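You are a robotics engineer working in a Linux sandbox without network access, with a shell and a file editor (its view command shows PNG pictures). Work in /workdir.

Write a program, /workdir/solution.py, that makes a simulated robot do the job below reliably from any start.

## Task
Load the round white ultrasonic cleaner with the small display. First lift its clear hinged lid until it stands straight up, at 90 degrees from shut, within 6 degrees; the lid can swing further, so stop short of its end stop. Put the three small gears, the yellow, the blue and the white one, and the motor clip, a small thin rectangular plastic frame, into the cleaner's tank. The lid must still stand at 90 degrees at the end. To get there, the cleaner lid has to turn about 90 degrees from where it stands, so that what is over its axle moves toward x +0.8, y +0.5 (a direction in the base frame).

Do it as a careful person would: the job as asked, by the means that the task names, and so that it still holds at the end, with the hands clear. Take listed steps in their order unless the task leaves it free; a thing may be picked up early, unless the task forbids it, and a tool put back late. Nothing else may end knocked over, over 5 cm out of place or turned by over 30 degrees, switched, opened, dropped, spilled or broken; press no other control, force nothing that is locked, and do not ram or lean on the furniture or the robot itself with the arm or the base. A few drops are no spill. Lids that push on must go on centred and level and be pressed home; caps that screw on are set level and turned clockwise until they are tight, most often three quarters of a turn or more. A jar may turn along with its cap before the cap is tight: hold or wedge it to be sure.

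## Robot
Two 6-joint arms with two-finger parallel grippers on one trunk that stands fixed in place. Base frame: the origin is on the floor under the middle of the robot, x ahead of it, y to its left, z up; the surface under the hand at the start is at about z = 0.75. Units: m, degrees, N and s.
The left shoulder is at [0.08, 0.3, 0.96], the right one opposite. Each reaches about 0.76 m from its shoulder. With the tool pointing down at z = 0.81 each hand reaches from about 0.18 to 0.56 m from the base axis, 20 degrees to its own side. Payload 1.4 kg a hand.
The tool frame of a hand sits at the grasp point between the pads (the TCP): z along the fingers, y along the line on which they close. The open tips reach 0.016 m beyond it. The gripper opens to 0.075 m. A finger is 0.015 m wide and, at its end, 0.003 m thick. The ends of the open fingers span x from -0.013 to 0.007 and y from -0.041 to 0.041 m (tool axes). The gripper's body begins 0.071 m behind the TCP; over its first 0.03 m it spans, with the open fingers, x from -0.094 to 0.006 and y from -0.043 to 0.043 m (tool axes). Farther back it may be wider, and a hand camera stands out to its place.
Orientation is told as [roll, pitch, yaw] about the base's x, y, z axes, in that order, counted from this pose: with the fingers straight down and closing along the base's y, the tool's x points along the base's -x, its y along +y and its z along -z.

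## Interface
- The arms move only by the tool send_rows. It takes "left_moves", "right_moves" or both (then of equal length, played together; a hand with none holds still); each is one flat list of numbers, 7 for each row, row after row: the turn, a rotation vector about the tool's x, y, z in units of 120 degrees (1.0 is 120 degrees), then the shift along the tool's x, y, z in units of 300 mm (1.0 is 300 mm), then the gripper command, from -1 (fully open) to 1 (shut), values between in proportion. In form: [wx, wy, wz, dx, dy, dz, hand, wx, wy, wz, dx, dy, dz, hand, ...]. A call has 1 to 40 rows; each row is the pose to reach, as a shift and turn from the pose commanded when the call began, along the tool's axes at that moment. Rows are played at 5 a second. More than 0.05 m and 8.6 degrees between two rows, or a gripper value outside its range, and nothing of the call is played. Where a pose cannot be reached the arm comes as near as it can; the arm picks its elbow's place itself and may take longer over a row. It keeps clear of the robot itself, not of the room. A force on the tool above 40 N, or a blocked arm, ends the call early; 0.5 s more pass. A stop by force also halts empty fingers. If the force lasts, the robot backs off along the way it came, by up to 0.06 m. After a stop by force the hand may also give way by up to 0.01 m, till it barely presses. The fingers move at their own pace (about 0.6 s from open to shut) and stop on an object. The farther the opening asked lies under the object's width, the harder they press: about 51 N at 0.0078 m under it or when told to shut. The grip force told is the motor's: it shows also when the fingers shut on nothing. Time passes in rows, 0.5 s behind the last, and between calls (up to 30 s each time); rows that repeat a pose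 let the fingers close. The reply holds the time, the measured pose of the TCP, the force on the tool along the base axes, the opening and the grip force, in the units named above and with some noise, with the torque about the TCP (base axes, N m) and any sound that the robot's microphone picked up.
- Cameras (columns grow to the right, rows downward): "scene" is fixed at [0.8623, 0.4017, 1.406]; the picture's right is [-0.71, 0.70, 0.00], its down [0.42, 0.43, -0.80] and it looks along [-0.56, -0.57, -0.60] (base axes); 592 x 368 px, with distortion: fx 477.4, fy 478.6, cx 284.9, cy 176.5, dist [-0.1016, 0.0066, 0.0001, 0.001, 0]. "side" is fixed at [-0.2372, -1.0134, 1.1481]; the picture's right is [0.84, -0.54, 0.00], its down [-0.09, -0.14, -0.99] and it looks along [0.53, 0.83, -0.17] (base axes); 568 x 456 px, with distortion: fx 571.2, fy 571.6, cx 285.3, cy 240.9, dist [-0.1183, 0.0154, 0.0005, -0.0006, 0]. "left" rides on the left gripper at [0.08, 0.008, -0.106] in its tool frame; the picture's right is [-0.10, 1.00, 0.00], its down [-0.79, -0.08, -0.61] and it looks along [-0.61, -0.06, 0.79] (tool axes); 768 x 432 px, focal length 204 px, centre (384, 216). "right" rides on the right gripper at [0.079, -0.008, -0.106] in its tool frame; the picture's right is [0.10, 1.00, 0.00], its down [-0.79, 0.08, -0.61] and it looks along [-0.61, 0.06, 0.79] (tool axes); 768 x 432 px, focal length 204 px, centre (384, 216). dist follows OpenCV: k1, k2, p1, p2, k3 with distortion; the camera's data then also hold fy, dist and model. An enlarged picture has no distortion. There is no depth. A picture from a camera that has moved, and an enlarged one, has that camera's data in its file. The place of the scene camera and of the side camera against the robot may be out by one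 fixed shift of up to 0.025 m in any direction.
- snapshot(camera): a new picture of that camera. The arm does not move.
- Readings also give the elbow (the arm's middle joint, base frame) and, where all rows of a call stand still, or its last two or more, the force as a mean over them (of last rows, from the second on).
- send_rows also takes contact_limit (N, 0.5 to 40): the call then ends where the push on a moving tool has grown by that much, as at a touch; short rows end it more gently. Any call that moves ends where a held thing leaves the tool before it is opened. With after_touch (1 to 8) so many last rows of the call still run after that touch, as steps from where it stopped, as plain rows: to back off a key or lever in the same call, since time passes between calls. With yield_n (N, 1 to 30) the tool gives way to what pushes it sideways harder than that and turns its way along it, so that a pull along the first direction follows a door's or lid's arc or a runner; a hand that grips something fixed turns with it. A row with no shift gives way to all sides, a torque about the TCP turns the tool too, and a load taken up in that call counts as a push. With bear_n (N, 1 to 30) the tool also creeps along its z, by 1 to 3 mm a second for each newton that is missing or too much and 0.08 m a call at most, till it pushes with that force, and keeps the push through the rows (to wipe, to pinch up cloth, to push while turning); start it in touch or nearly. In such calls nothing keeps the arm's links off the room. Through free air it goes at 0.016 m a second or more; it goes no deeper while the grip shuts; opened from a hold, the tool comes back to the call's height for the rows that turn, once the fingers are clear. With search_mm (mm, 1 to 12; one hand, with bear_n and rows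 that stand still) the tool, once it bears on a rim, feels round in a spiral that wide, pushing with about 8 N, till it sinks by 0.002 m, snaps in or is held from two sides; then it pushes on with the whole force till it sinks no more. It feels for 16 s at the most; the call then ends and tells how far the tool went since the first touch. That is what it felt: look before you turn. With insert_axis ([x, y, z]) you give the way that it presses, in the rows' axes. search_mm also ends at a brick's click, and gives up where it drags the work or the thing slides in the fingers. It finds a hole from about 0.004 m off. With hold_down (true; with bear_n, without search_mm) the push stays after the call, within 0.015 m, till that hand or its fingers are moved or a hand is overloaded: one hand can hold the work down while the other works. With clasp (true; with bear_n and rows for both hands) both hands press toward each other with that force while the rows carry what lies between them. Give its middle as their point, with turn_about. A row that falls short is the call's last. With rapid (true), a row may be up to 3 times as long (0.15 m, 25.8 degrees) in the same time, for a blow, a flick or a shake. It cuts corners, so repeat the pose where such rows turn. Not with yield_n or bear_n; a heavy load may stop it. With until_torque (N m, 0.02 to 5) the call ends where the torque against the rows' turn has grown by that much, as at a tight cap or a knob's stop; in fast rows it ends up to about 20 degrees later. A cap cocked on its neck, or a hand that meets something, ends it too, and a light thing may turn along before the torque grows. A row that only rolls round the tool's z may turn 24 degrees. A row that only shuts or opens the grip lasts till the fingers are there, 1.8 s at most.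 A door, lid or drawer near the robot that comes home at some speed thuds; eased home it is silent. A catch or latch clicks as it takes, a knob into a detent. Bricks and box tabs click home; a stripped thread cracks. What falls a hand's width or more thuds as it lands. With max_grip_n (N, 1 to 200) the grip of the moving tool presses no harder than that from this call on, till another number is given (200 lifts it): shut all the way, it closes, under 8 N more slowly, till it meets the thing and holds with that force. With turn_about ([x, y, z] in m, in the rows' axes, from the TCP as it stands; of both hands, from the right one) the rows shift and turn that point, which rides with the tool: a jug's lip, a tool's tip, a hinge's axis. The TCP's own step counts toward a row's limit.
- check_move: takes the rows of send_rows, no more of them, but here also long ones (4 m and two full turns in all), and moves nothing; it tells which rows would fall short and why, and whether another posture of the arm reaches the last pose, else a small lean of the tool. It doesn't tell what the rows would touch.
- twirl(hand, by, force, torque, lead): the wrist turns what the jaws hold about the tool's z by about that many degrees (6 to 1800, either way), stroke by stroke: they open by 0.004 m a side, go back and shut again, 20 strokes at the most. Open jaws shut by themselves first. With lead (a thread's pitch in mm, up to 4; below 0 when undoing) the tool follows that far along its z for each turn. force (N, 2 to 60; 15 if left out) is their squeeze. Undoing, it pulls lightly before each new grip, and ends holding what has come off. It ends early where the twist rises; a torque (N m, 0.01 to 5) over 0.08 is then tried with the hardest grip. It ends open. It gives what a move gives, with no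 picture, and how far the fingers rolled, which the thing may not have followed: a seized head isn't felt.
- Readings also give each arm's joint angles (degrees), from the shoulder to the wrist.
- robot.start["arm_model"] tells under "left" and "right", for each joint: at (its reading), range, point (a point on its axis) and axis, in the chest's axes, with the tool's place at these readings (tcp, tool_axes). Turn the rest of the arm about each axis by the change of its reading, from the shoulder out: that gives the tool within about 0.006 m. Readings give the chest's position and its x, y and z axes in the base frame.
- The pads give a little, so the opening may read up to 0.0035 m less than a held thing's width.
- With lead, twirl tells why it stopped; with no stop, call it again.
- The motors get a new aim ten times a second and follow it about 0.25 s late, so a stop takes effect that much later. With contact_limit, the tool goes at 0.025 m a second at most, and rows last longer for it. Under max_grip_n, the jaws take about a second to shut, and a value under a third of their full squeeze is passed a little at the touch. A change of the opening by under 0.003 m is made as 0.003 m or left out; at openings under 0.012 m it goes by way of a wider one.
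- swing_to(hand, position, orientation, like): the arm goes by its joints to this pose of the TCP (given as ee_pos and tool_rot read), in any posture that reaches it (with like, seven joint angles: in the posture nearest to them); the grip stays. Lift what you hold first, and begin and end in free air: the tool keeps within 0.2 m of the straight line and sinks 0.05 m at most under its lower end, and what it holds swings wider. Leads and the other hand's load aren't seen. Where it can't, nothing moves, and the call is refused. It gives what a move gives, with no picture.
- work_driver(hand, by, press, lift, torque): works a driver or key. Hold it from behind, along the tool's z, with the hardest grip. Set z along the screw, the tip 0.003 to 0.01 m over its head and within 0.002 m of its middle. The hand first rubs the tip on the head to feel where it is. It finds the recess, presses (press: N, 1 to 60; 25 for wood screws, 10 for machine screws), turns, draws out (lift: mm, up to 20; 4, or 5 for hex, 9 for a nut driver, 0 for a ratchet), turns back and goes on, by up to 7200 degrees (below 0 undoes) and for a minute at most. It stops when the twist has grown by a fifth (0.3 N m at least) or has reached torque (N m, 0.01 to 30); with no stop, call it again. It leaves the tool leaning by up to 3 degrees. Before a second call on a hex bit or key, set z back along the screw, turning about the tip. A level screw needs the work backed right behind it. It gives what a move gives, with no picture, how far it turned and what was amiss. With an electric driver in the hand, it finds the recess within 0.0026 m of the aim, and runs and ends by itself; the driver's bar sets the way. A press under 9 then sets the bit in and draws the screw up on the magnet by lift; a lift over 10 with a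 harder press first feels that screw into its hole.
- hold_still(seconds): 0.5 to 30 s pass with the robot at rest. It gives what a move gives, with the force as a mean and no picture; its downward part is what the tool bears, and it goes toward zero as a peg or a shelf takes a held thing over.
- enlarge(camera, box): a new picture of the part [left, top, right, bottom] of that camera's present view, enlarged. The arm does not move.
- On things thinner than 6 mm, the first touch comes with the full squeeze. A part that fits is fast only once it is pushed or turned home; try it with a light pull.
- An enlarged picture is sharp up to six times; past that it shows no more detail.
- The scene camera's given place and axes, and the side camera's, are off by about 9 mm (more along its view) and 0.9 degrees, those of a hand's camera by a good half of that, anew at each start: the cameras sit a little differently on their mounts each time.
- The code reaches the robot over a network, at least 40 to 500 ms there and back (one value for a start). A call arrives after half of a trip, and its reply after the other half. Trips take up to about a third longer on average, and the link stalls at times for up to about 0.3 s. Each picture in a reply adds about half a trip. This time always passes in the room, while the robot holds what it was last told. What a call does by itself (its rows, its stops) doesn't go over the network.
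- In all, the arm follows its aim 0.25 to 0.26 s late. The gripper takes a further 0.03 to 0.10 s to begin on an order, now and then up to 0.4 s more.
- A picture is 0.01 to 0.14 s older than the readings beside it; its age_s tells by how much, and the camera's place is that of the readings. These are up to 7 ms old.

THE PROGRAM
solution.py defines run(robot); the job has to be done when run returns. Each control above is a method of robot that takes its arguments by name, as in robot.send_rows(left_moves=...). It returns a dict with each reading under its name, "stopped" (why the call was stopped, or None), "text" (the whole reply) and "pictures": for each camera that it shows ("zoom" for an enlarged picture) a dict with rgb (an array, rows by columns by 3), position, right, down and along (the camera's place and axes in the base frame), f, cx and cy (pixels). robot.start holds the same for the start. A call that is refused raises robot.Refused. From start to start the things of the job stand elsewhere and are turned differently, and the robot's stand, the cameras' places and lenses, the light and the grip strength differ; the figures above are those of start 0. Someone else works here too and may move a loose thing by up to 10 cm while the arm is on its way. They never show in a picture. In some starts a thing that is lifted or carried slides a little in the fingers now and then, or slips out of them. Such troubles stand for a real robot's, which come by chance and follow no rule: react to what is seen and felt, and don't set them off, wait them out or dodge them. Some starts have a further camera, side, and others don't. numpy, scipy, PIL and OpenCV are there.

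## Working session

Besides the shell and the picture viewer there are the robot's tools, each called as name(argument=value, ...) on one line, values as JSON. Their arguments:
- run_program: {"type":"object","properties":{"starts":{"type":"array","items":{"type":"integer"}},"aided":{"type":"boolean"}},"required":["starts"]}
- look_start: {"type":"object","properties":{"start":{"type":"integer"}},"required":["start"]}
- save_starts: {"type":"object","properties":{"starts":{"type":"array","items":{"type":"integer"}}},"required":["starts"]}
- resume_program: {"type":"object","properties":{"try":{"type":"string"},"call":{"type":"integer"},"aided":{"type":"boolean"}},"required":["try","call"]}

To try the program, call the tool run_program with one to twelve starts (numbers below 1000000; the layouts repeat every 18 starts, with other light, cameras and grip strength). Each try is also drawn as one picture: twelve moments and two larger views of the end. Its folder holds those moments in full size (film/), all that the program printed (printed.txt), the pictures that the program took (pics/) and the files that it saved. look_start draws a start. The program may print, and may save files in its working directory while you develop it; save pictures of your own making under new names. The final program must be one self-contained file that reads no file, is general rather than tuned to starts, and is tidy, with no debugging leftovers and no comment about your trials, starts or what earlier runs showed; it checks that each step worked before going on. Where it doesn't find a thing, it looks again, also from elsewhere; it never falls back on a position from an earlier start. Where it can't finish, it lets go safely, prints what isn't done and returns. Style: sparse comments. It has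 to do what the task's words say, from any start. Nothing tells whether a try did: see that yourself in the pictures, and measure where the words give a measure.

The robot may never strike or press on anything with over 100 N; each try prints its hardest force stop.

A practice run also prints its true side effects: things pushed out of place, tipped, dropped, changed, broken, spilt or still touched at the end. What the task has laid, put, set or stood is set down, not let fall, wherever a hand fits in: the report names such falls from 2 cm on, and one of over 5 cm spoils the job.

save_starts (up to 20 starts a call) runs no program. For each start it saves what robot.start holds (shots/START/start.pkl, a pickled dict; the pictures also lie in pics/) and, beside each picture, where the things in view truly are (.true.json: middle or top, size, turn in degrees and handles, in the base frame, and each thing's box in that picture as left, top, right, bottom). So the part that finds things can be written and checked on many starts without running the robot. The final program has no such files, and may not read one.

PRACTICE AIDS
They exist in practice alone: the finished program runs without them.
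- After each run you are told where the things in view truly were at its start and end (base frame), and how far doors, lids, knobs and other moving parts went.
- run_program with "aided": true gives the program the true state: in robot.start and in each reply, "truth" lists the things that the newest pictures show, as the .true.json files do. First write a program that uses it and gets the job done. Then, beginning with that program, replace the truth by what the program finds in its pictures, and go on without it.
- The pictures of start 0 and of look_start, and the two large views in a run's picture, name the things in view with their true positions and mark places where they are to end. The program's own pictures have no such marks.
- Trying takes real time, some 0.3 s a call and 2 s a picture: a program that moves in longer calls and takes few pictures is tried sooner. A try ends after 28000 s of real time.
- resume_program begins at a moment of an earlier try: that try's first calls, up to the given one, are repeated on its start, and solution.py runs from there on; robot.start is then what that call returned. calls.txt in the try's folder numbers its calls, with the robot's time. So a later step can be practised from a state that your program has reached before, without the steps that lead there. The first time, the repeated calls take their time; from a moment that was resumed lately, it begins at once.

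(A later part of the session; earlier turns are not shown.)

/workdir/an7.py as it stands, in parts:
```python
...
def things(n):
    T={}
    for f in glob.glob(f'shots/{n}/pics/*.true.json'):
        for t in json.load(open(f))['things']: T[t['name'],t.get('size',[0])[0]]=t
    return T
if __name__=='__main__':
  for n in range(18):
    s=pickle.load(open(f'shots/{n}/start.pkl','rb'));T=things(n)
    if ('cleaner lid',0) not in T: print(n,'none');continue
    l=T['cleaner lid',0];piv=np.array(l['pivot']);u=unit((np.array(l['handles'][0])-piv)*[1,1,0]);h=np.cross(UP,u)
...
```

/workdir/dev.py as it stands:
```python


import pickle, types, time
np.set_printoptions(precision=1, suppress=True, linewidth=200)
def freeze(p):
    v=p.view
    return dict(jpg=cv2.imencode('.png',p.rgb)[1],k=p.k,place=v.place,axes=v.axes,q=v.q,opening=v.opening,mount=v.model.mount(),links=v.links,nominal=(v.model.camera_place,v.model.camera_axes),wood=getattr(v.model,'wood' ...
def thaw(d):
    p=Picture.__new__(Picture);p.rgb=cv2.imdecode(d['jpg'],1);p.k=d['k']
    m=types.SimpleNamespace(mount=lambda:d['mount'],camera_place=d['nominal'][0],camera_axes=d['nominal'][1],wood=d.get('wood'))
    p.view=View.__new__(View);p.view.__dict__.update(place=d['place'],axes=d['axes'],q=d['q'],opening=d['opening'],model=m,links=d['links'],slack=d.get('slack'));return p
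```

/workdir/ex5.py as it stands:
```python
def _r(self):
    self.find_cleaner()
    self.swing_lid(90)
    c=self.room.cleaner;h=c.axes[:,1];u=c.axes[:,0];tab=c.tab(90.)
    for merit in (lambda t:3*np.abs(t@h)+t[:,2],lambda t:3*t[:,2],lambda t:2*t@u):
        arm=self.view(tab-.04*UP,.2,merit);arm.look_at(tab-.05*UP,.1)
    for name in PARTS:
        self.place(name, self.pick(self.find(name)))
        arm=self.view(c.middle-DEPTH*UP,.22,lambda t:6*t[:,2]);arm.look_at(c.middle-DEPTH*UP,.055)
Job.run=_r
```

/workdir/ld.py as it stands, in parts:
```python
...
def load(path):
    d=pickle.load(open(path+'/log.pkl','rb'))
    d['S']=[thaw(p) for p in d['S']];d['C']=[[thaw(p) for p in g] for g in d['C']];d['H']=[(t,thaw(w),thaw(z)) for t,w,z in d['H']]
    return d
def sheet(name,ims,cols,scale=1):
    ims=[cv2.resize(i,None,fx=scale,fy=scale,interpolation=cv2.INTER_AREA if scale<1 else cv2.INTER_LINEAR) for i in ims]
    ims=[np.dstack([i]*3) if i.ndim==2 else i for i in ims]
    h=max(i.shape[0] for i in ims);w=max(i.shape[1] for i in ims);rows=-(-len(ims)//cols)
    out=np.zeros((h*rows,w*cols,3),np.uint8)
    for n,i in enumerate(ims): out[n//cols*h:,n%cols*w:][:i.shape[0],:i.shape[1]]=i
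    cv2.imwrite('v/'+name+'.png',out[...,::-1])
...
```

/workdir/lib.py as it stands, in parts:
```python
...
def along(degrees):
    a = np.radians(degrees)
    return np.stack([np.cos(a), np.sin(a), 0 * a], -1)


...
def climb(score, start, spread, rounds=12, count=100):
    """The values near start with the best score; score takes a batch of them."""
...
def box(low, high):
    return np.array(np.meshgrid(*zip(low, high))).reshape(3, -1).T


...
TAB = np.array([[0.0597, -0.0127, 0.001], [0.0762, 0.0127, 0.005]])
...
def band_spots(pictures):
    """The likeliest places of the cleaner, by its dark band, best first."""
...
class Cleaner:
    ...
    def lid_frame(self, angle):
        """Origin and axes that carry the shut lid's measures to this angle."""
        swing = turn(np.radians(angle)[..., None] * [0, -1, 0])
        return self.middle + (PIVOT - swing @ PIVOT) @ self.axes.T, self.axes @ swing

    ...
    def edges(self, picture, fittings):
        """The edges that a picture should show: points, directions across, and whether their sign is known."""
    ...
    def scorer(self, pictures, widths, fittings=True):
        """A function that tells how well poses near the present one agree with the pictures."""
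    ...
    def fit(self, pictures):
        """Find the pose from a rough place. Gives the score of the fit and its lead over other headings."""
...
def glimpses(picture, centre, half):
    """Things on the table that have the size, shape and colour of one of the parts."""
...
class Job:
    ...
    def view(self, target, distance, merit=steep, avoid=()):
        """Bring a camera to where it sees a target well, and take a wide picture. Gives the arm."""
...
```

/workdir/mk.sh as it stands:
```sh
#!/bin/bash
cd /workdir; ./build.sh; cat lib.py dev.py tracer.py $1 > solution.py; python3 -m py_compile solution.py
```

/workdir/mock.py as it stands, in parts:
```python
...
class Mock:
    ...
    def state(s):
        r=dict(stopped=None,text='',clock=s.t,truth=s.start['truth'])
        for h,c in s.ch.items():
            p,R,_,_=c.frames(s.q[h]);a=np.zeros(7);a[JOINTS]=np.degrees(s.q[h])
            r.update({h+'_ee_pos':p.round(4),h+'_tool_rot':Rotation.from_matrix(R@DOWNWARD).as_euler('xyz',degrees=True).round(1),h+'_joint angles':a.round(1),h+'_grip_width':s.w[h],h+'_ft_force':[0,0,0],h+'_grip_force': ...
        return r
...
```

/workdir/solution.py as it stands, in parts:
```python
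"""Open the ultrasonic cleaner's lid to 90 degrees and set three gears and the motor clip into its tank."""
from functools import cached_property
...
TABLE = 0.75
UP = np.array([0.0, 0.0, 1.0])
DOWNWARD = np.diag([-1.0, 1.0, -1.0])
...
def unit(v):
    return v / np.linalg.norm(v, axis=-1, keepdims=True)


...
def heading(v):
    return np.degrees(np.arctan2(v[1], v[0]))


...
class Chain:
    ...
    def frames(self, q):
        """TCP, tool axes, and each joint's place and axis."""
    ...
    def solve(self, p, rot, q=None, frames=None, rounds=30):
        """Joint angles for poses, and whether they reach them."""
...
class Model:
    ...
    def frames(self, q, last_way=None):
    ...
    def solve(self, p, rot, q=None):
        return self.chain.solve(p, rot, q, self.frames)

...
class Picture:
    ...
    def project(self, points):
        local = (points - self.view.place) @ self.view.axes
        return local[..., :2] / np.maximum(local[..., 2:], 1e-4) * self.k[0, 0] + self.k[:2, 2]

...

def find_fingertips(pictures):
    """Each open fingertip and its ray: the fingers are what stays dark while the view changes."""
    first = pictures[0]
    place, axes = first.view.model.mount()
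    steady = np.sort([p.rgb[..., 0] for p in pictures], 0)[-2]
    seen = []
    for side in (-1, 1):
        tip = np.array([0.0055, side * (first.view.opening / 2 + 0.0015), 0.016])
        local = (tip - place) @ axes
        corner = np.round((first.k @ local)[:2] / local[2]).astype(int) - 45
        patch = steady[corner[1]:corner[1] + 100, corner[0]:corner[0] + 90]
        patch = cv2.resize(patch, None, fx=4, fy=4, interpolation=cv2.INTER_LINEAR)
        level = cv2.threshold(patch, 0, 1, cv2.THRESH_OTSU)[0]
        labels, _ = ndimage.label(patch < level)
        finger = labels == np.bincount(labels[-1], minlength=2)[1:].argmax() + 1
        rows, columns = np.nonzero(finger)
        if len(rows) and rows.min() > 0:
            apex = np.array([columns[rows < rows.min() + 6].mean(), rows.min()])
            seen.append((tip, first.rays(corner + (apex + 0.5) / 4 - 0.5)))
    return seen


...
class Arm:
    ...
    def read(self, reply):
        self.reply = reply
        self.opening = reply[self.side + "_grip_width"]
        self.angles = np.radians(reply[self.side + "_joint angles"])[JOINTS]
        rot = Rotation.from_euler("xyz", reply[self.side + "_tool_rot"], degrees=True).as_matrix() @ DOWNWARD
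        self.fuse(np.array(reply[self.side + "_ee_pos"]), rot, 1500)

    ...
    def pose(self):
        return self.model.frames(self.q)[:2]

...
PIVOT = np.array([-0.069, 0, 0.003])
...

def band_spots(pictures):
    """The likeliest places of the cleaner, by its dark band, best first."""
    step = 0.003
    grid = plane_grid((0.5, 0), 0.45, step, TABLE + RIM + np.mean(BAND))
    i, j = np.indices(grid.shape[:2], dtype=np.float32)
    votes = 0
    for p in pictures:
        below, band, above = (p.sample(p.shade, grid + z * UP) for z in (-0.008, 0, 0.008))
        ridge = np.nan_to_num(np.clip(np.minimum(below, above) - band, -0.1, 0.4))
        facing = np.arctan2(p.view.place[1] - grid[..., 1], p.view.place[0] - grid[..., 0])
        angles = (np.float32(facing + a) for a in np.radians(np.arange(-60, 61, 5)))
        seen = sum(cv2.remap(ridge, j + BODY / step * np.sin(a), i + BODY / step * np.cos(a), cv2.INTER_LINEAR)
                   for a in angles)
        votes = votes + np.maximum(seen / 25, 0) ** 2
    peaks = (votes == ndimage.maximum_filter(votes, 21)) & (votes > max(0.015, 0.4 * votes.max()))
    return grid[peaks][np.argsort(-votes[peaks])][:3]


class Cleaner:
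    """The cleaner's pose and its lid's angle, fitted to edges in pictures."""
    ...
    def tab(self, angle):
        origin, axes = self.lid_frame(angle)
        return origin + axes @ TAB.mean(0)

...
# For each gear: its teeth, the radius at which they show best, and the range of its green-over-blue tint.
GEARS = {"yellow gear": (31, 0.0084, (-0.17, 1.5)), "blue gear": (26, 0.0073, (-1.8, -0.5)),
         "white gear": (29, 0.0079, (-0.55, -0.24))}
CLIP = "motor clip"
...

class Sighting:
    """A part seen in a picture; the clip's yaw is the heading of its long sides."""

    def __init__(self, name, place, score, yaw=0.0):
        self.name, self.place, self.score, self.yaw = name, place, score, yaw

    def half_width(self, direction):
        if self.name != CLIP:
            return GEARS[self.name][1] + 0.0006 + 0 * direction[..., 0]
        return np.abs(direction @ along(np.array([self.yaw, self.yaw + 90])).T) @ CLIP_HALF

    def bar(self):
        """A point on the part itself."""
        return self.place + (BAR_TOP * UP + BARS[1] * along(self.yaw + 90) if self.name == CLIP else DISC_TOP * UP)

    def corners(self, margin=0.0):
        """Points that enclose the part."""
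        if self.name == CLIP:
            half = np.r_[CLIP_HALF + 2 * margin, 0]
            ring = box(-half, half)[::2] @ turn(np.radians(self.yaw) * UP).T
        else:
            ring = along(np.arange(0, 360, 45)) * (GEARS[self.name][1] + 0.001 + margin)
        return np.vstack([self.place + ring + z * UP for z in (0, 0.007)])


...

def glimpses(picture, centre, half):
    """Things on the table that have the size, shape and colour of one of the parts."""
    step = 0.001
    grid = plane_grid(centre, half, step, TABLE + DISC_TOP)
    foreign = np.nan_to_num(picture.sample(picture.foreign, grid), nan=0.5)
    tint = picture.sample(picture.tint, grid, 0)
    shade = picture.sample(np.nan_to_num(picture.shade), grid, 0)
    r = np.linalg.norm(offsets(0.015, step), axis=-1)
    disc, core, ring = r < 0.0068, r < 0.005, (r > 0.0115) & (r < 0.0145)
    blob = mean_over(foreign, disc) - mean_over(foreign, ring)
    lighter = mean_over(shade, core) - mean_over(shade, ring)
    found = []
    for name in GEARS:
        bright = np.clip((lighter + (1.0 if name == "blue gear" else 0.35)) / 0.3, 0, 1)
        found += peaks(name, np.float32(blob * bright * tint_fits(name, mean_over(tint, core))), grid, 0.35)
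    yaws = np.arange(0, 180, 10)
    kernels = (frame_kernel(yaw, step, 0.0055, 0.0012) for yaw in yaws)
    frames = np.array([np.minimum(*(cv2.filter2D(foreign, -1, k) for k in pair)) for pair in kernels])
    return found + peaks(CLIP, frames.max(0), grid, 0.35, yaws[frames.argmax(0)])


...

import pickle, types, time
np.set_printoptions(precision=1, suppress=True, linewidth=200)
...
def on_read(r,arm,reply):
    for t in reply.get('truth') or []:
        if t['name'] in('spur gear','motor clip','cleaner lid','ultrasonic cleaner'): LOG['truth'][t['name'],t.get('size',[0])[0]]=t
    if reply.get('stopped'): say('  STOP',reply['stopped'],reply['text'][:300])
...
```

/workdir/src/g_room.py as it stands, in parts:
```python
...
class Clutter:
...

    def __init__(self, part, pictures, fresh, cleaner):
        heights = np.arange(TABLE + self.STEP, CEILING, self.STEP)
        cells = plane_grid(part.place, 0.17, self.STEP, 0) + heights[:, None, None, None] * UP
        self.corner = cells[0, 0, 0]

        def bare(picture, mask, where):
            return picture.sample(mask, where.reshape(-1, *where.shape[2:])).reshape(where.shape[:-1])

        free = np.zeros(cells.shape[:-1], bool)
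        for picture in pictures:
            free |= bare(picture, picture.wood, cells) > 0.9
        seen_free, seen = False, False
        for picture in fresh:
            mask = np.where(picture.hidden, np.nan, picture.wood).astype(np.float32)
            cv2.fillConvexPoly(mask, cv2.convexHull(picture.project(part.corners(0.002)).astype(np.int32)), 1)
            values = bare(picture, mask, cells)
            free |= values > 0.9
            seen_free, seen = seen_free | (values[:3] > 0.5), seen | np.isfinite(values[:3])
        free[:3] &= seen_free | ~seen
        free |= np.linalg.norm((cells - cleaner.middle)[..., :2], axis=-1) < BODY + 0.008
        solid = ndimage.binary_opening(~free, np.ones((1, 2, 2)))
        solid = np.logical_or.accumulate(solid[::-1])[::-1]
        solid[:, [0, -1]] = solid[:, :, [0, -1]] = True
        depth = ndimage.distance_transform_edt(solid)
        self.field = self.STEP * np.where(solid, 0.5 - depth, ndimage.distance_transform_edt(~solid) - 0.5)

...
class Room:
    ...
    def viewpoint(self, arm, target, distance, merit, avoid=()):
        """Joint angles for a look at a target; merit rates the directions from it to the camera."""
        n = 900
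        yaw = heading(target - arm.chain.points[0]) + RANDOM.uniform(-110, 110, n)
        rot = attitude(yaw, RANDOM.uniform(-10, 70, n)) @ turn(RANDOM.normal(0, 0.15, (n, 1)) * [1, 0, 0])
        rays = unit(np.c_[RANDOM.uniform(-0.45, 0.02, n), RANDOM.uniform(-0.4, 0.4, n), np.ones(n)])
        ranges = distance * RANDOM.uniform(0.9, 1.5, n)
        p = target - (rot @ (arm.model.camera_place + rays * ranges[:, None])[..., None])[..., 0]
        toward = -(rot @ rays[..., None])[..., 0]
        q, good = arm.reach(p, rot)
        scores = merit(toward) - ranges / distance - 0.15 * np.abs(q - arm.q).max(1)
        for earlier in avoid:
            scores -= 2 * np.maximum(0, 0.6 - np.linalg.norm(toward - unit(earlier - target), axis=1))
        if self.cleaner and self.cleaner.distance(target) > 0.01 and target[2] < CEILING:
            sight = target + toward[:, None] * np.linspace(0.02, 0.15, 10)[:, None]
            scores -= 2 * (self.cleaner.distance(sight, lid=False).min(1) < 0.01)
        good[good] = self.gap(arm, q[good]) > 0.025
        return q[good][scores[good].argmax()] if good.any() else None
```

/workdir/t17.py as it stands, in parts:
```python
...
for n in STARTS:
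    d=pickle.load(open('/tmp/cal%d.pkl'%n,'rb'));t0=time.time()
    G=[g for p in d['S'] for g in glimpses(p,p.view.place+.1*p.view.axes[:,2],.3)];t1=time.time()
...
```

```bash
cd /workdir
sed -i 's/if self.cleaner and self.cleaner.distance(target) > 0.01 and target\[2\] < CEILING:/if self.cleaner and target[2] < CEILING and np.linalg.norm((target - self.cleaner.middle)[:2]) > BODY:/' src/g_room.py
cat > mock2.py <<'E'
"""Stand-in with stubbed vision and a toy gripper: catches plain errors in the job's logic."""
import sys,os
from mock import *
from an7 import things
NM={.018:'yellow gear',.015:'blue gear',.016:'white gear',.032:CLIP}
class Toy(Mock):
    def __init__(s,n,slip=0):
        super().__init__(n);T=things(n);s.slip=slip
        s.parts={NM[k[1]]:[np.r_[t['centre'][:2],TABLE],t['yaw']+90] for k,t in T.items() if k[0] in('spur gear','motor clip')}
        l=T['cleaner lid',0];piv=np.array(l['pivot']);u=unit((np.array(l['handles'][0])-piv)*[1,1,0])
        s.c=Cleaner(piv+.069*u);s.c.pose[5]=np.radians(heading(u));s.held=None;s.n=0
    def swing_to(s,hand,position,orientation,like=None):
        R=Rotation.from_euler('xyz',orientation,degrees=True).as_matrix()@DOWNWARD
        s.q[hand]=s.ch[hand].solve(np.array(position),R,s.q[hand])[0];return s.state()
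    def send_rows(s,**k):
        h='left' if 'left_moves' in k else 'right';super().send_rows(**k)
        p,R=s.job.arms[h=='left'].model.frames(s.q[h])[:2];tip=p+R@[0,0,.012];stop=None
        if s.w[h]>.005 and s.held:
            if s.held!='lid':
                inside=np.linalg.norm((tip-s.c.middle)[:2])<.05;z=.781 if inside else TABLE
                print('mock: set',s.held,'inside',inside,'drop %.0f'%((tip[2]-z)*1000));s.parts[s.held][0]=np.r_[tip[:2],z]
            s.held=None
        if s.w[h]<.005:
            if not s.held:
                if np.linalg.norm(tip-s.c.tab(s.c.angle))<.012:s.held='lid'
                for n,(at,_) in s.parts.items():
                    if np.linalg.norm(tip-at)<.012:s.held=n;s.n=0
            if s.held=='lid':
                l=(tip-s.c.middle)@s.c.axes-PIVOT;s.c.angle=np.degrees(np.arctan2(l[2],l[0]))
            elif s.held:
                s.n+=1
                if s.slip and s.n==2:
                    s.slip-=1;s.parts[s.held][0]=np.r_[tip[:2]+.02,TABLE];print('mock: slip',s.held);s.held=None;stop='the held thing left the tool'
            s.w[h]={None:0,'lid':.025,CLIP:.031}.get(s.held,.015)
        return dict(s.state(),stopped=stop)
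    def enlarge(s,camera,box):
        r=super().enlarge(camera,box);r['pictures']['zoom']['rgb'][:]=[160,130,80];return r
def go(n,slip):
    toy=Toy(n,slip);G={'__name__':'sol'};src=open('solution.py').read();a=src.index('import pickle, types, time') if 'import pickle, types, time' in src else len(src)
    exec(compile(src[:a],'solution.py','exec'),G);S=G['Sighting']
    def sees(p,at):
        uv=p.project(at);return 0<uv[0]<768 and 0<uv[1]<432
    G['glimpses']=lambda p,c,h:[S(k,at.copy(),.9,y) for k,(at,y) in toy.parts.items() if k!=toy.held and sees(p,at) and at[2]<.76 and np.abs(at-c)[:2].max()<h]
    G['locate']=lambda p,k,c,h:S(k,toy.parts[k][0].copy(),1.,toy.parts[k][1]) if np.linalg.norm(toy.parts[k][0]-c)<h+.004 and k!=toy.held else S(k,c,.1)
    G['band_spots']=lambda pics:[toy.c.middle-.012*UP];G['find_fingertips']=lambda p:[]
    C=G['Cleaner']
    def refit(c,*a,**k):c.pose=toy.c.pose.copy();return 50
    C.refit=refit;C.fit=lambda c,p:(refit(c),50);C.fit_lid=lambda c,*a:(toy.c.angle,50,50)
    old=G['Job'].note
    def note(j,p):
        keep=[h for h in j.hints if np.linalg.norm(toy.parts[h.name][0]-h.place)<.005];j.hints=[];old(j,p);j.hints+=keep
    G['Job'].note=note;oi=G['Job'].__init__
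    def init(j,r):oi(j,r);toy.job=j
    G['Job'].__init__=init
    exec(compile('\n'*src[:a].count('\n')+src[a:],'solution.py','exec'),G);os.chdir('/tmp');G['run'](toy);os.chdir('/workdir');print(n,'lid',round(toy.c.angle,1))
if __name__=='__main__':
    for n in sys.argv[1:]: go(int(n.split(':')[0]),int((n+':0').split(':')[1]))
E
./mk.sh ex5.py; timeout 500 python3 mock2.py 1 2>&1 | tail -20; cut -c1-150 /tmp/trace.txt | head -50
```

```text
mock: set motor clip inside True drop 14
mock: set yellow gear inside True drop 11
mock: set blue gear inside True drop 7
mock: set white gear inside True drop 12
clock 147 cpu 27 pics 67 []
1 lid 91.3
survey right [0, 0, 0, 0, 0, 0, 0, 0, 0] tips 0
 fit [50 50] [448.7  80.3 838. ] [   0.     0.  -124.7]
 fit [50 50] [448.7  80.3 838. ] [   0.     0.  -124.7]
 refit 50 [448.7  80.3 838. ] [   0.     0.  -124.7]
 lidplan right 0.3 [ 0.  0. 40.  0. 90.  0. 45.  0.]
   drift [0. 0. 0.] links 0
   go close_in<swing_lid<_r miss [-2.6 -0.5  2.1] F [0, 0, 0] w44.0 t29
   go close_in<swing_lid<_r miss [ 3.   0.5 -1.6] F [0, 0, 0] w44.0 t30
   go close_in<swing_lid<_r miss [-2.6 -0.5  2. ] F [0, 0, 0] w44.0 t31
   jaws 0.0 -> 25.0 0 N
   jaws 44.0 -> 44.0 0 N
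   go swing_lid<_r<go miss [ 1.7 -0.5 -8.4] F [0, 0, 0] w44.0 t41
LID true -0.0
  locate motor clip 1.00 [ 447. -242.] off [0. 0.] links 0
  plan_grasp right cost 0.1 gap 60 open 48 y27 t10 l0
   go pick<_r<go miss [3.5 1.2 5.6] F [0, 0, 0] w48.4 t58
  locate motor clip 1.00 [ 447. -242.] off [0. 0.] links 0
   drift [0. 0. 0.] links 0
   go close_in<pick<_r miss [ 4.5 -0.9  5.3] F [0, 0, 0] w48.4 t59
   go close_in<pick<_r miss [-3.8 -0.9 -5.9] F [0, 0, 0] w48.4 t61
   go close_in<pick<_r miss [4.1 0.8 5.4] F [0, 0, 0] w48.4 t62
   jaws 0.0 -> 31.0 0 N
   drift [0. 0. 0.] links 0
   go pick<_r<go miss [-2.6  0.5 -5.9] F [0, 0, 0] w31.0 t65
  plan_placing right cost 0.9 gap 9 open 38 y-22 t21 l8
   drift [0. 0. 0.] links 0
   go place<_r<go miss [2.7 1.5 7.7] F [0, 0, 0] w31.0 t70
   jaws 38.0 -> 38.0 0 N
   go place<_r<go miss [-0.6  1.1  3.5] F [0, 0, 0] w38.0 t72
   via 1
   via 1
  locate yellow gear 1.00 [ 602. -134.] off [-0. -0.] links 0
  plan_grasp right cost 0.3 gap 34 open 34 y17 t20 l0
   go pick<_r<go miss [2.6 1.2 7.6] F [0, 0, 0] w34.0 t85
  locate yellow gear 1.00 [ 602. -134.] off [0. 0.] links 0
   drift [0. 0. 0.] links 0
   go close_in<pick<_r miss [-0.5 -0.8  3.1] F [0, 0, 0] w34.0 t87
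   jaws 0.0 -> 15.0 0 N
   drift [0. 0. 0.] links 0
   go pick<_r<go miss [-1. -1. -8.] F [0, 0, 0] w15.0 t90
  plan_placing right cost 0.9 gap 10 open 22 y126 t25 l-10
   via 1
   drift [0. 0. 0.] links 0
   go place<_r<go miss [2.  2.8 7.9] F [0, 0, 0] w15.0 t96
   jaws 22.0 -> 22.0 0 N
   go place<_r<go miss [ 1.4 -0.2  3.4] F [0, 0, 0] w22.0 t99
  locate blue gear 1.00 [ 409. -153.] off [0. 0.] links 0
  plan_grasp right cost 0.1 gap 59 open 32 y23 t10 l-0
   go pick<_r<go miss [3.5 2.2 5.6] F [0, 0, 0] w31.8 t106
  locate blue gear 1.00 [ 409. -153.] off [0. 0.] links 0
```

run_program(starts=[1], aided=true)

```text
start 1: the program ran to its end; ended at 252 s after 121 calls; force stops 0; side effects: none; picture: runs/009_start1/film.png
truly, at the start (base frame, m): cleaner lid middle [0.448, 0.08, 0.842], turned to -0.0 degrees (shut 0.0, open 105.0); spur gear middle [0.602, -0.134, 0.753], turned -150.0 degrees; ultrasonic cleaner middle [0.439, 0.066, 0.794], turned -35.0 degrees; spur gear middle [0.409, -0.153, 0.753], turned -167.0 degrees; spur gear middle [0.532, -0.216, 0.753], turned -43.0 degrees; motor clip middle [0.447, -0.242, 0.753], turned 117.0 degrees; sponge middle [0.371, -0.279, 0.762]; running chassis front left wheel middle [0.48, -0.292, 0.79], turned to 0.0 degrees (shut 0.0, open 360.0); car power switch middle [0.502, -0.314, 0.8], slid to 0.0 (shut 0.0, open 0.008); running chassis middle [0.527, -0.321, 0.791], turned 25.0 degrees; running chassis front right wheel middle [0.534, -0.267, 0.79], turned to 0.0 degrees (shut 0.0, open 360.0); running chassis pinion gear middle [0.53, -0.355, 0.79], turned to 0.0 degrees (shut 0.0, open 360.0); running chassis rear left wheel middle [0.52, -0.377, 0.79], turned to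 0.0 degrees (shut 0.0, open 360.0); running chassis drive gear middle [0.537, -0.342, 0.791], turned to 0.0 degrees (shut 0.0, open 360.0); pit stand middle [0.527, -0.322, 0.765], turned 25.0 degrees; running chassis rear right wheel middle [0.574, -0.352, 0.79], turned to 0.0 degrees (shut 0.0, open 360.0)
truly, at the end (base frame, m): cleaner lid middle [0.487, 0.135, 0.91], turned to 87.3 degrees (shut 0.0, open 105.0); spur gear middle [0.471, 0.073, 0.794], turned 150.0 degrees; ultrasonic cleaner middle [0.438, 0.066, 0.794], turned -35.0 degrees; spur gear middle [0.342, -0.104, 0.753], turned -168.0 degrees; spur gear middle [0.532, -0.216, 0.753], turned -43.0 degrees; motor clip middle [0.466, 0.086, 0.787], turned -25.0 degrees; sponge middle [0.371, -0.279, 0.762]; cleaner start button middle [0.42, -0.002, 0.786], slid to -0.0 (shut 0.0, open 0.002); running chassis front left wheel middle [0.48, -0.292, 0.79], turned to 0.0 degrees (shut 0.0, open 360.0); running chassis front right wheel middle [0.534, -0.267, 0.79], turned to 0.0 degrees (shut 0.0, open 360.0); car power switch middle [0.502, -0.314, 0.8], slid to 0.0 (shut 0.0, open 0.008); running chassis middle [0.527, -0.321, 0.791], turned 25.0 degrees; pit stand middle [0.527, -0.322, 0.765], turned 25.0 degrees; running chassis drive gear middle [0.537, -0.342, 0.791], turned to 0.0 degrees (shut 0.0, open 360.0); ultrasonic cleaner cord middle [0.528, 0.133, 0.779]; running chassis pinion gear middle [0.53, -0.355, 0.79], turned to 0.0 degrees (shut 0.0, open 360.0)
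truly, parts that move: cleaner lid turns from 0 (shut) to 105 (open) degrees: -0 at the start, -0 to 87.3 on the way, 87.3 at the end; running chassis front left wheel turns from 0 (shut) to 360 (open) degrees: 0 at the start, 0 to 0 on the way, 0 at the end; car power switch slides from 0 (shut) to 8 (open) mm: 0 at the start, 0 to 0 on the way, 0 at the end; running chassis front right wheel turns from 0 (shut) to 360 (open) degrees: 0 at the start, 0 to 0 on the way, 0 at the end; running chassis pinion gear turns from 0 (shut) to 360 (open) degrees: 0 at the start, 0 to 0 on the way, 0 at the end; running chassis rear left wheel turns from 0 (shut) to 360 (open) degrees: 0 at the start, 0 to 0 on the way, 0 at the end; running chassis drive gear turns from 0 (shut) to 360 (open) degrees: 0 at the start, 0 to 0 on the way, 0 at the end; running chassis rear right wheel turns from 0 (shut) to 360 (open) degrees: 0 at the start, 0 to 0 on the way, 0 at the end
Traceback (most recent call last):
  File "solution.py", line 1396, in run
    try: _run(robot)
         ~~~~^^^^^^^
  File "solution.py", line 1331, in run
    Job(robot).run()
    ~~~~~~~~~~~~~~^^
  File "solution.py", line 1410, in _r
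    self.place(name, self.pick(self.find(name)))
                     ~~~~~~~~~^^^^^^^^^^^^^^^^^
  File "solution.py", line 1296, in pick
    raise Trouble("the " + part.name + " has been moved")
<run_path>.Trouble: the blue gear has been moved

clock 250 cpu 87 pics 58 ['TROUBLE the blue gear has been moved pick<_r<_run_code']
```

```bash
cd /workdir; cut -c1-150 runs/009_start1/trace.txt | head -60
cat > pv.py <<'E'
"""pv.py RUN name idx... : sheet of logged pictures"""
import sys
from ld import *
def log(run):
    L=pickle.load(open(glob.glob('runs/%s*/log.pkl'%run)[0],'rb'))
    for e in L['pics']:e[1]=thaw(e[1])
    return L
if __name__=='__main__':
    L=log(sys.argv[1])
    if len(sys.argv)==2:
        print(' '.join('%d:%s'%(i,e[0].replace('look_at','Z').replace('look<','W<').split('<')[0]+'.'+e[0].split('<')[1][:7]) for i,e in enumerate(L['pics'])))
    else:
        ims=[]
        for i in map(int,sys.argv[4:]):
            im=L['pics'][i][1].rgb.copy();cv2.putText(im,str(i),(5,30),0,1,(255,0,0),2);ims.append(im)
        sheet('a',ims,int(sys.argv[2]),float(sys.argv[3]))
E
python3 pv.py 009
```

```text
survey right [8, 8, 7, 8, 8, 8, 8, 6, 7] tips 2
 fit [ 40.7 206.9] [455.4  88.7 838.7] [  0.6  -0.5 235.8]
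 fit [ 36.4 280.7] [455.9  88.9 839.1] [  0.9  -0.7 235.9]
 refit 31 [455.8  88.9 839.7] [  0.4  -1.3 235.5]
 lidplan right 0.3 [ 0.  0. 40.  0. 90.  0. 45.  0.]
   drift [0.  0.1 0.3] links 7
   go close_in<swing_lid<_r miss [1.8 4.3 3.7] F [-2.6, -2.6, -0.3] w44.0 t65
   go close_in<swing_lid<_r miss [ 0.5 -1.3  2.2] F [0.5, -0.2, -2.7] w44.0 t67
   go close_in<swing_lid<_r miss [0.8 1.  0.6] F [-3.4, -1.7, 0.7] w44.0 t69
   jaws 0.0 -> 25.6 6.6 N
   jaws 44.0 -> 43.8 0.1 N
   go swing_lid<_r<_run_code miss [ 0.8 -1.6  0.2] F [3.6, 3.5, 0.1] w43.8 t83
LID true 87.3
   via 1
   via 1
  locate motor clip 1.28 [ 454.3 -233.8] off [-1.  1.] links 7
  plan_grasp right cost 1.0 gap 11 open 60 y112 t10 l0
   go pick<_r<_run_code miss [ 2.   2.5 -0.5] F [1.1, -0.1, 1.1] w60.8 t160
  locate motor clip 2.21 [ 454.3 -233.8] off [0. 0.] links 7
   drift [ 0.1 -0.8 -0. ] links 7
   go close_in<pick<_r miss [ 0.6  1.2 -5.6] F [1.3, -0.5, 6.4] w60.8 t165
   jaws 0.0 -> 40.8 13.3 N
   drift [ 0.1 -0.8 -0. ] links 7
   go pick<_r<_run_code miss [ 0.5 -2.8  3. ] F [-0.1, 0.7, -1.9] w40.8 t171
  plan_placing right cost 1.2 gap 7 open 48 y-27 t25 l13
   drift [-0.6 -0.3 -0.4] links 6
   go place<_r<_run_code miss [-0.1  2.3 -0.3] F [2.6, 2.9, 1.6] w40.8 t183
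   jaws 47.8 -> 47.8 0.1 N
   go place<_r<_run_code miss [ 0.3 -0.7  2.6] F [6.7, 8.3, 2.4] w47.8 t187
  locate yellow gear 1.11 [ 612.1 -124.3] off [ 1.2 -0.3] links 6
  plan_grasp right cost 0.6 gap 8 open 34 y48 t25 l0
   go pick<_r<_run_code miss [1.7 0.6 1.4] F [0.4, 0.6, 1.3] w32.8 t205
  locate yellow gear 0.90 [ 612.6 -124. ] off [0.5 0.3] links 6
   drift [-0.5 -0.7 -0.2] links 6
   go close_in<pick<_r miss [-2.   1.  -6.6] F [-3.5, -1.5, 1.1] w32.8 t210
   jaws 0.0 -> 16.4 9.2 N
   drift [-0.5 -0.7 -0.2] links 6
   go pick<_r<_run_code miss [-0.7 -2.6  2.6] F [4.8, 2.8, -1.3] w16.4 t216
  plan_placing right cost 0.8 gap 9 open 23 y-13 t42 l1
   drift [-0.2  0.2 -0.3] links 6
   go place<_r<_run_code miss [ 1.4  1.  -0.6] F [-1.4, -1.5, 2.5] w16.4 t226
   jaws 23.4 -> 23.6 0.0 N
   go place<_r<_run_code miss [ 1.3 -0.3  6.6] F [1.2, 0.7, -1.9] w23.6 t230
  locate blue gear 0.83 [ 418.8 -144.7] off [0.2 0.8] links 7
  plan_grasp right cost 0.1 gap 59 open 32 y23 t10 l-0
   go pick<_r<_run_code miss [1.2 1.3 0.7] F [0.5, -0.1, 2.3] w31.6 t250
  locate blue gear 0.00 [ 393.8 -169.7] off [-25. -25.] links 7
TROUBLE the blue gear has been moved pick<_r<_run_code
Traceback (most recent call last):
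  File "solution.py", line 1396, in run
    try: _run(robot)
         ~~~~^^^^^^^
  File "solution.py", line 1331, in run
    Job(robot).run()
    ~~~~~~~~~~~~~~^^
  File "solution.py", line 1410, in _r
    self.place(name, self.pick(self.find(name)))
                     ~~~~~~~~~^^^^^^^^^^^^^^^^^
  File "solution.py", line 1296, in pick
    raise Trouble("the " + part.name + " has been moved")
0:survey.find_cl 1:survey.find_cl 2:survey.find_cl 3:survey.find_cl 4:survey.find_cl 5:survey.find_cl 6:survey.find_cl 7:survey.find_cl 8:survey.find_cl 9:W.view 10:Z.find_cl 11:W.view 12:Z.find_cl 13:W.swing_l 14:Z.swing_l 15:Z.swing_l 16:Z.swing_l 17:W.view 18:Z._r 19:W.view 20:Z._r 21:W.view 22:Z._r 23:W.view 24:W.view 25:W.view 26:W.view 27:W.view 28:W.view 29:W.view 30:W.view 31:W.view 32:W.view 33:Z.confirm 34:W.pick 35:Z.confirm 36:Z.pick 37:Z.pick 38:W.place 39:Z.place 40:Z.place 41:W.view 42:Z._r 43:W.view 44:Z.confirm 45:W.pick 46:Z.confirm 47:Z.pick 48:Z.pick 49:W.place 50:Z.place 51:Z.place 52:W.view 53:Z._r 54:W.view 55:Z.confirm 56:W.pick 57:Z.confirm
```

```bash
cd /workdir; python3 pv.py 009 3 0.62 13 14 15 16 18 20 22 33 35 36 37 38 39 40 42 47 48 53
```

```text
(no output)
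```

View /workdir/v/a.png

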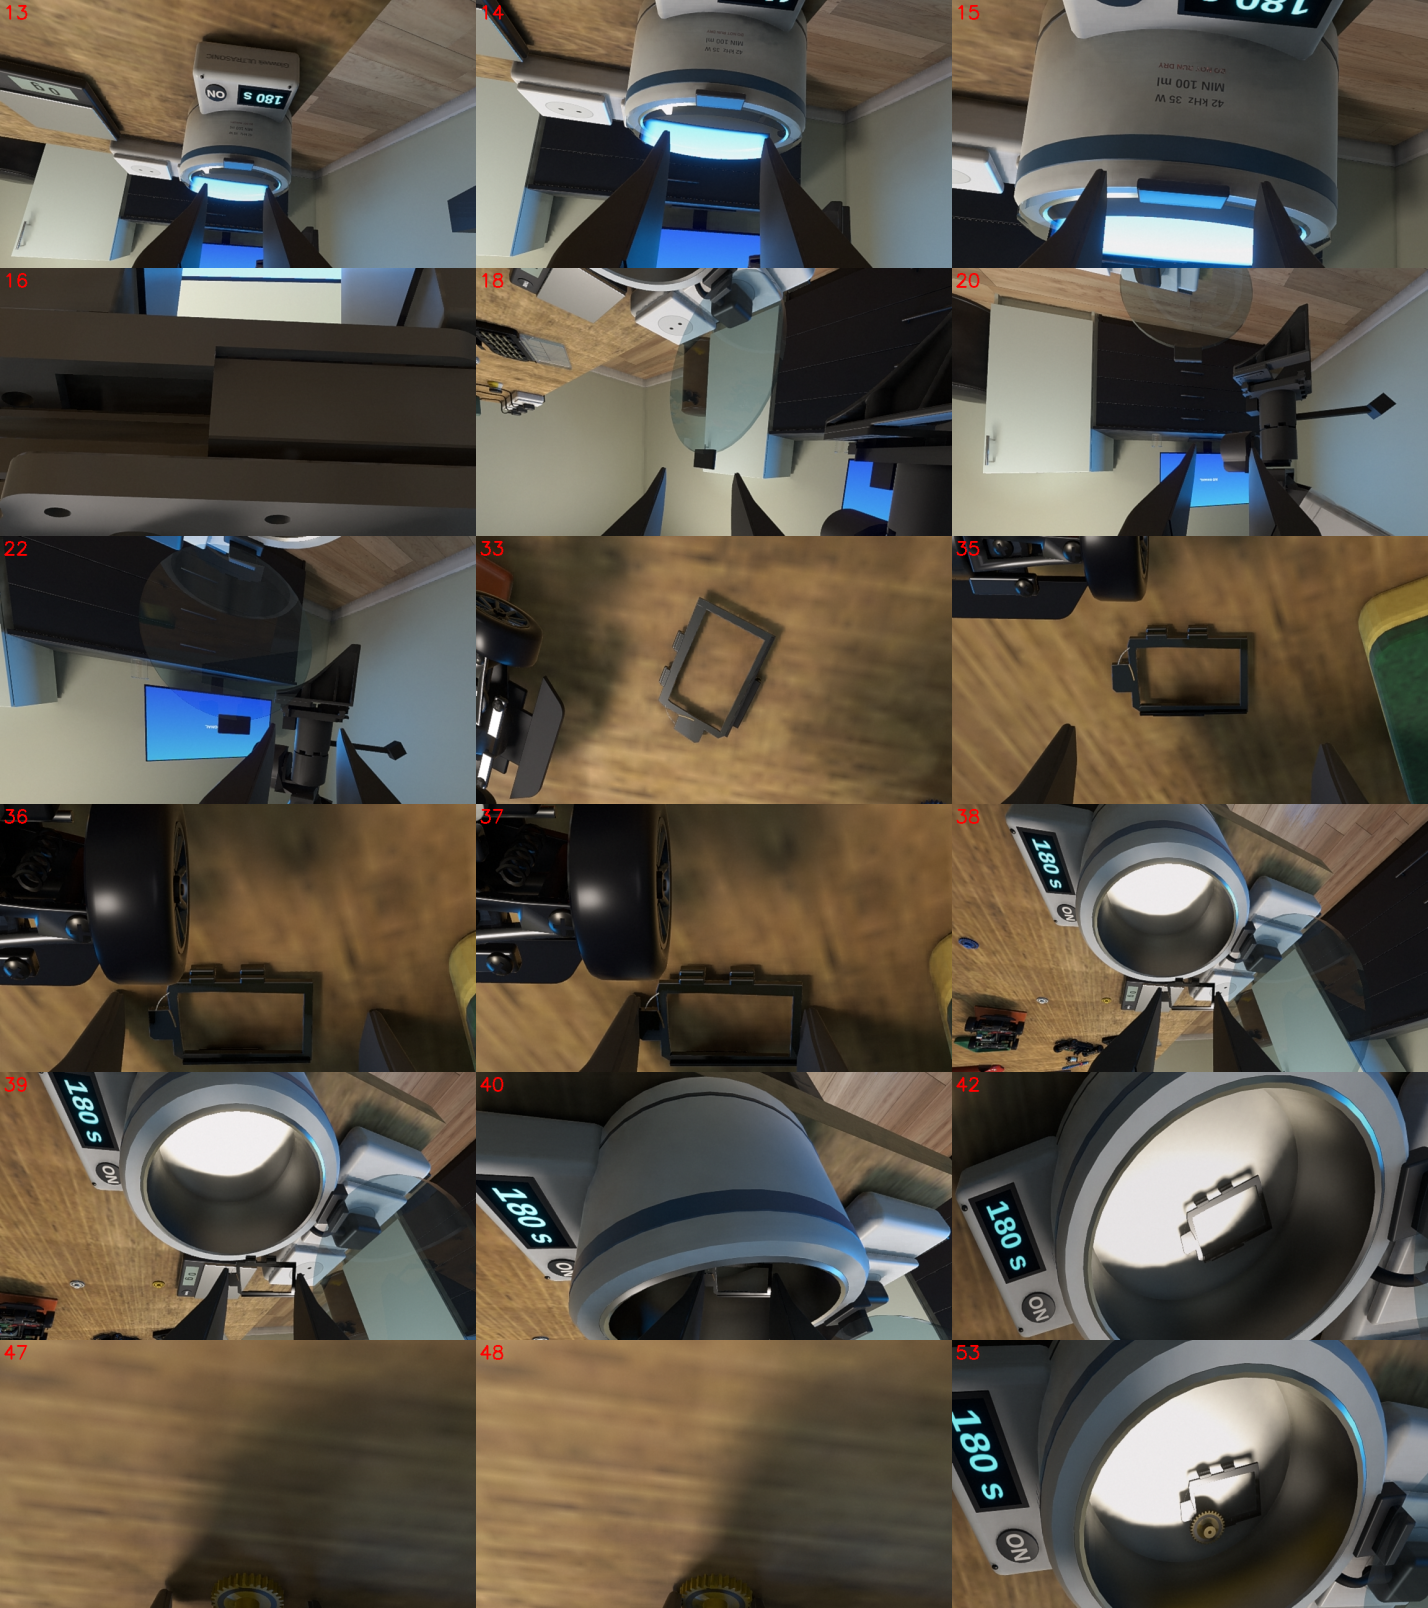

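```bash
cd /workdir; cat > t20.py <<'E'
from pv import *
np.set_printoptions(precision=2,suppress=True,linewidth=200)
L=log('009');P=[e[1] for e in L['pics']]
c=Cleaner([0,0]);c.pose=np.r_[.4559,.0889,.8391,0,0,np.radians(235.5)]
print(c.refit(P[:13],.0005),c.pose[:3]*1000,np.degrees(c.pose[3:]))
ims=[]
for i in (18,20,22):
    p=P[i];S=3;im=cv2.resize(p.rgb,None,fx=S,fy=S);im=np.clip((im/255.)**.6*255,0,255).astype(np.uint8);o,A=c.lid_frame(np.array(87.3))
    pts=np.vstack([along(np.arange(0,360,10.))*.063+[0,0,.003],box(*TAB)])
    uv=(p.project(o+pts@A.T)+.5)*S
    for u in uv:cv2.circle(im,tuple(int(v) for v in u),2,(255,0,0),-1)
    x0,y0=np.maximum(uv.min(0)-30,0).astype(int);x1,y1=(uv.max(0)+30).astype(int);ims.append(im[y0:y1,x0:x1])
    print(p.view.place,p.view.links)
sheet('a',ims,3,.65)
at=np.array([.4543,-.2338,.75])
for i,p in enumerate(P[:36]):
    uv=p.project(at)
    if 0<uv[0]<768 and 0<uv[1]<432:
        g=[g for g in glimpses(p,at,.04) if g.name==CLIP];print(i,'dist %.2f'%np.linalg.norm(p.view.place-at),'el %.0f'%np.degrees(np.arcsin(unit(p.view.place-at)[2])),[(round(float(x.score),2),round(np.linalg.norm(x.place-at)*1000)) for x in g])
E
python3 t20.py
```

```text
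36.811707852472665 [456.24  88.92 839.28] [  0.74  -0.83 235.61]
[0.3  0.13 0.97] 0
[0.38 0.01 1.09] 0
[ 0.4  -0.02  0.95] 0
0 dist 0.28 el 58 [(0.82, 2)]
1 dist 0.35 el 53 [(0.77, 2)]
2 dist 0.38 el 53 [(0.67, 3)]
3 dist 0.39 el 48 [(0.38, 2)]
5 dist 0.28 el 72 [(0.75, 2)]
8 dist 0.29 el 65 [(0.76, 2)]
9 dist 0.42 el 37 []
10 dist 0.42 el 37 []
31 dist 0.22 el 72 [(0.81, 2)]
32 dist 0.22 el 78 [(0.77, 2)]
33 dist 0.22 el 78 [(0.78, 1)]
34 dist 0.18 el 53 [(0.67, 1)]
35 dist 0.18 el 54 [(0.73, 0)]
```

View /workdir/v/a.png

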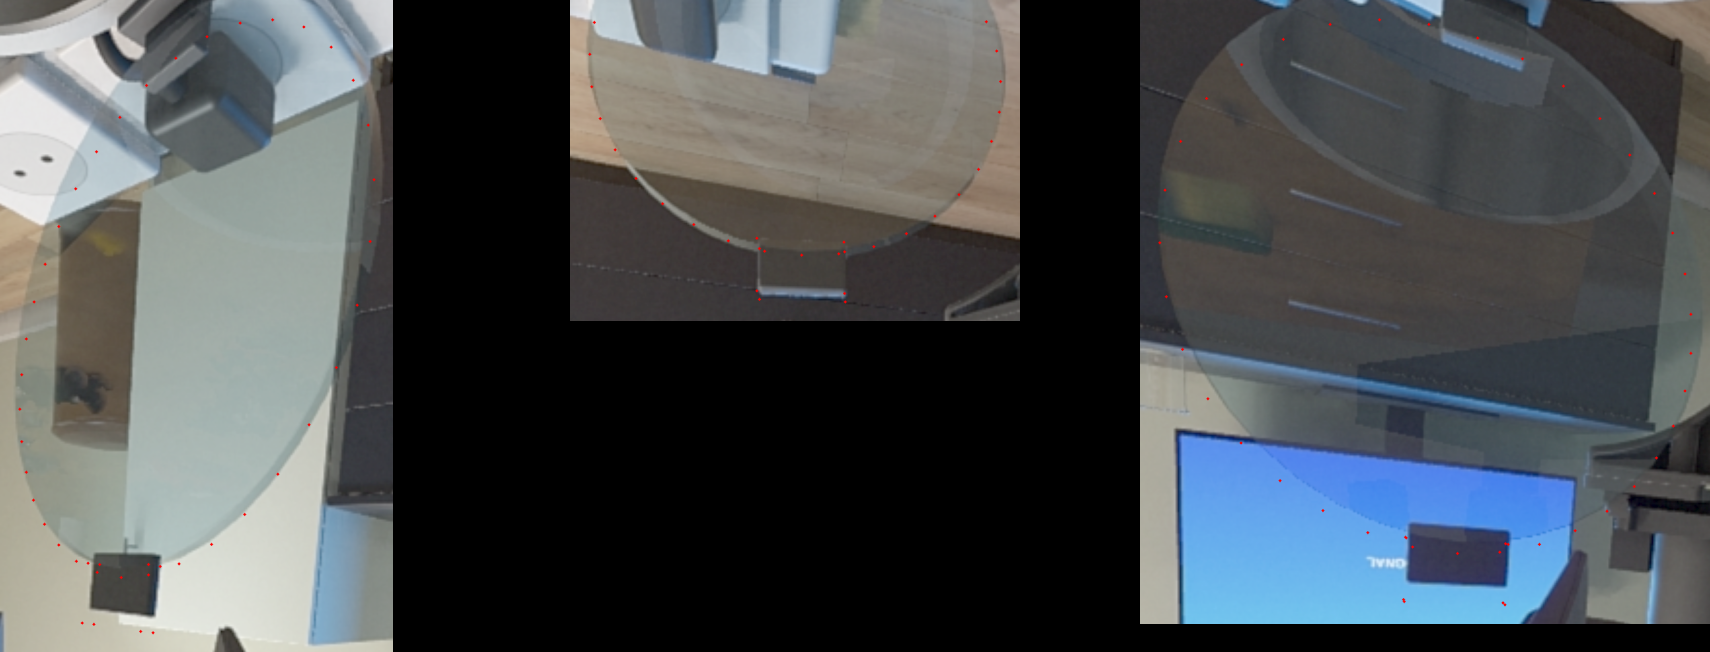

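```bash
cd /workdir; cat > t21.py <<'E'
from pv import *
import lib
np.set_printoptions(precision=1,suppress=True,linewidth=200)
D={}
for n in STARTS:
    d=pickle.load(open('/tmp/cal%d.pkl'%n,'rb'));pics=d['S']+[g[1] for g in d['C']]
    c=Cleaner(band_spots(d['S'])[0]);c.fit(pics);r=np.degrees(c.pose[3:]*[1,1,0])@c.axes
    c2=Cleaner([0,0]);c2.pose=c.pose.copy();c2.pose=climb(c2.scorer(pics,(.0006,.0015),False),c2.pose,.0006*np.array([1,1,.5,5,5,0]))[0]
    print(n,'tilt local',r[:2],'z',c.pose[2]*1000,'| no fittings',(np.degrees(c2.pose[3:]*[1,1,0])@c.axes)[:2],round(c2.pose[2]*1000,1),(c2.middle-c.middle)@c.axes*1000)
L=log('009');P=[e[1] for e in L['pics']];c=Cleaner([0,0]);c.pose=L['cleaner'][0]
for i in (10,12,13,14,38,39,41,42,49,50,52,53):
    c.angle=L['pics'][i][2][1];out=[]
    for rep in range(2):
        s=c.scorer([P[i]],(.0007,.002));pose,sc=climb(lambda x:s(x)-(((x-c.pose)[:,:3]/.002)**2).sum(1),c.pose,[.0015]*3+[0]*3)
        out.append((pose-c.pose)[:3]@c.axes*1000)
    print(i,'n',sum(len(e[0]) for e in c.edges(P[i],True)),'%.0f -> %.0f'%(s(c.pose[None])[0],sc),*out,'moved: %.0f'%s(c.pose[None]+[.02,.01,0,0,0,0])[0],P[i].view.links)
E
python3 t21.py
```

```text
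0 tilt local [1.  4.1] z 840.5731561188516 | no fittings [0.8 3.6] 840.1 [-0.1 -0.  -0.5]
1 tilt local [0.5 0.9] z 838.8839182361247 | no fittings [0.3 0.2] 838.2 [-0.2 -0.1 -0.7]
2 tilt local [ 0.3 -0.4] z 837.3546728591265 | no fittings [0.3 0. ] 837.6 [-0.1 -0.1  0.3]
5 tilt local [ 0.3 -0.4] z 837.5897802244446 | no fittings [ 0.1 -0.4] 837.7 [ 0.1 -0.   0.1]
7 tilt local [0.5 0.8] z 838.3512073190822 | no fittings [0.2 0.1] 837.9 [-0.  -0.1 -0.5]
12 tilt local [ 0. -0.] z 837.7567527336154 | no fittings [ 0.2 -0. ] 838.0 [0.1 0.2 0.2]
14 tilt local [-0.1 -0.2] z 837.2137732535734 | no fittings [-0.1  0.4] 838.3 [-0.4  0.1  1.1]
16 tilt local [0.2 0.1] z 838.383119279757 | no fittings [ 0.2 -0.2] 838.2 [ 0.   0.1 -0.1]
10 n 228 39 -> 40 [ 0.   0.1 -0.4] [ 0.   0.1 -0.4] moved: -32 0
12 n 224 25 -> 25 [-0.3 -0.1 -0. ] [-0.3 -0.1 -0. ] moved: -18 0
13 n 240 58 -> 63 [1.5 0.6 0.7] [1.6 0.7 0.8] moved: -30 12
14 n 240 34 -> 38 [1.4 0.3 0.3] [1.3 0.3 0.3] moved: -25 0
38 n 152 54 -> 62 [-0.5  0.  -1.1] [-0.5  0.  -1. ] moved: -17 9
39 n 152 42 -> 48 [-0.3 -0.3 -0.7] [-0.3 -0.3 -0.7] moved: -18 0
41 n 150 58 -> 58 [ 0.3  0.  -0. ] [ 0.3  0.  -0. ] moved: -21 7
42 n 150 51 -> 58 [-0.1 -0.1 -1. ] [-0.1 -0.1 -1. ] moved: -19 0
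49 n 154 15 -> 25 [-1.2  0.9 -2.6] [-1.2  0.9 -2.6] moved: -8 6
50 n 154 14 -> 26 [-1.2  0.8 -2.6] [-1.2  0.8 -2.6] moved: -7 0
52 n 148 57 -> 61 [-0.5  0.2 -1. ] [-0.5  0.2 -1. ] moved: -19 8
53 n 148 40 -> 48 [-0.7  0.1 -0.9] [-0.7  0.1 -0.9] moved: -16 0
```

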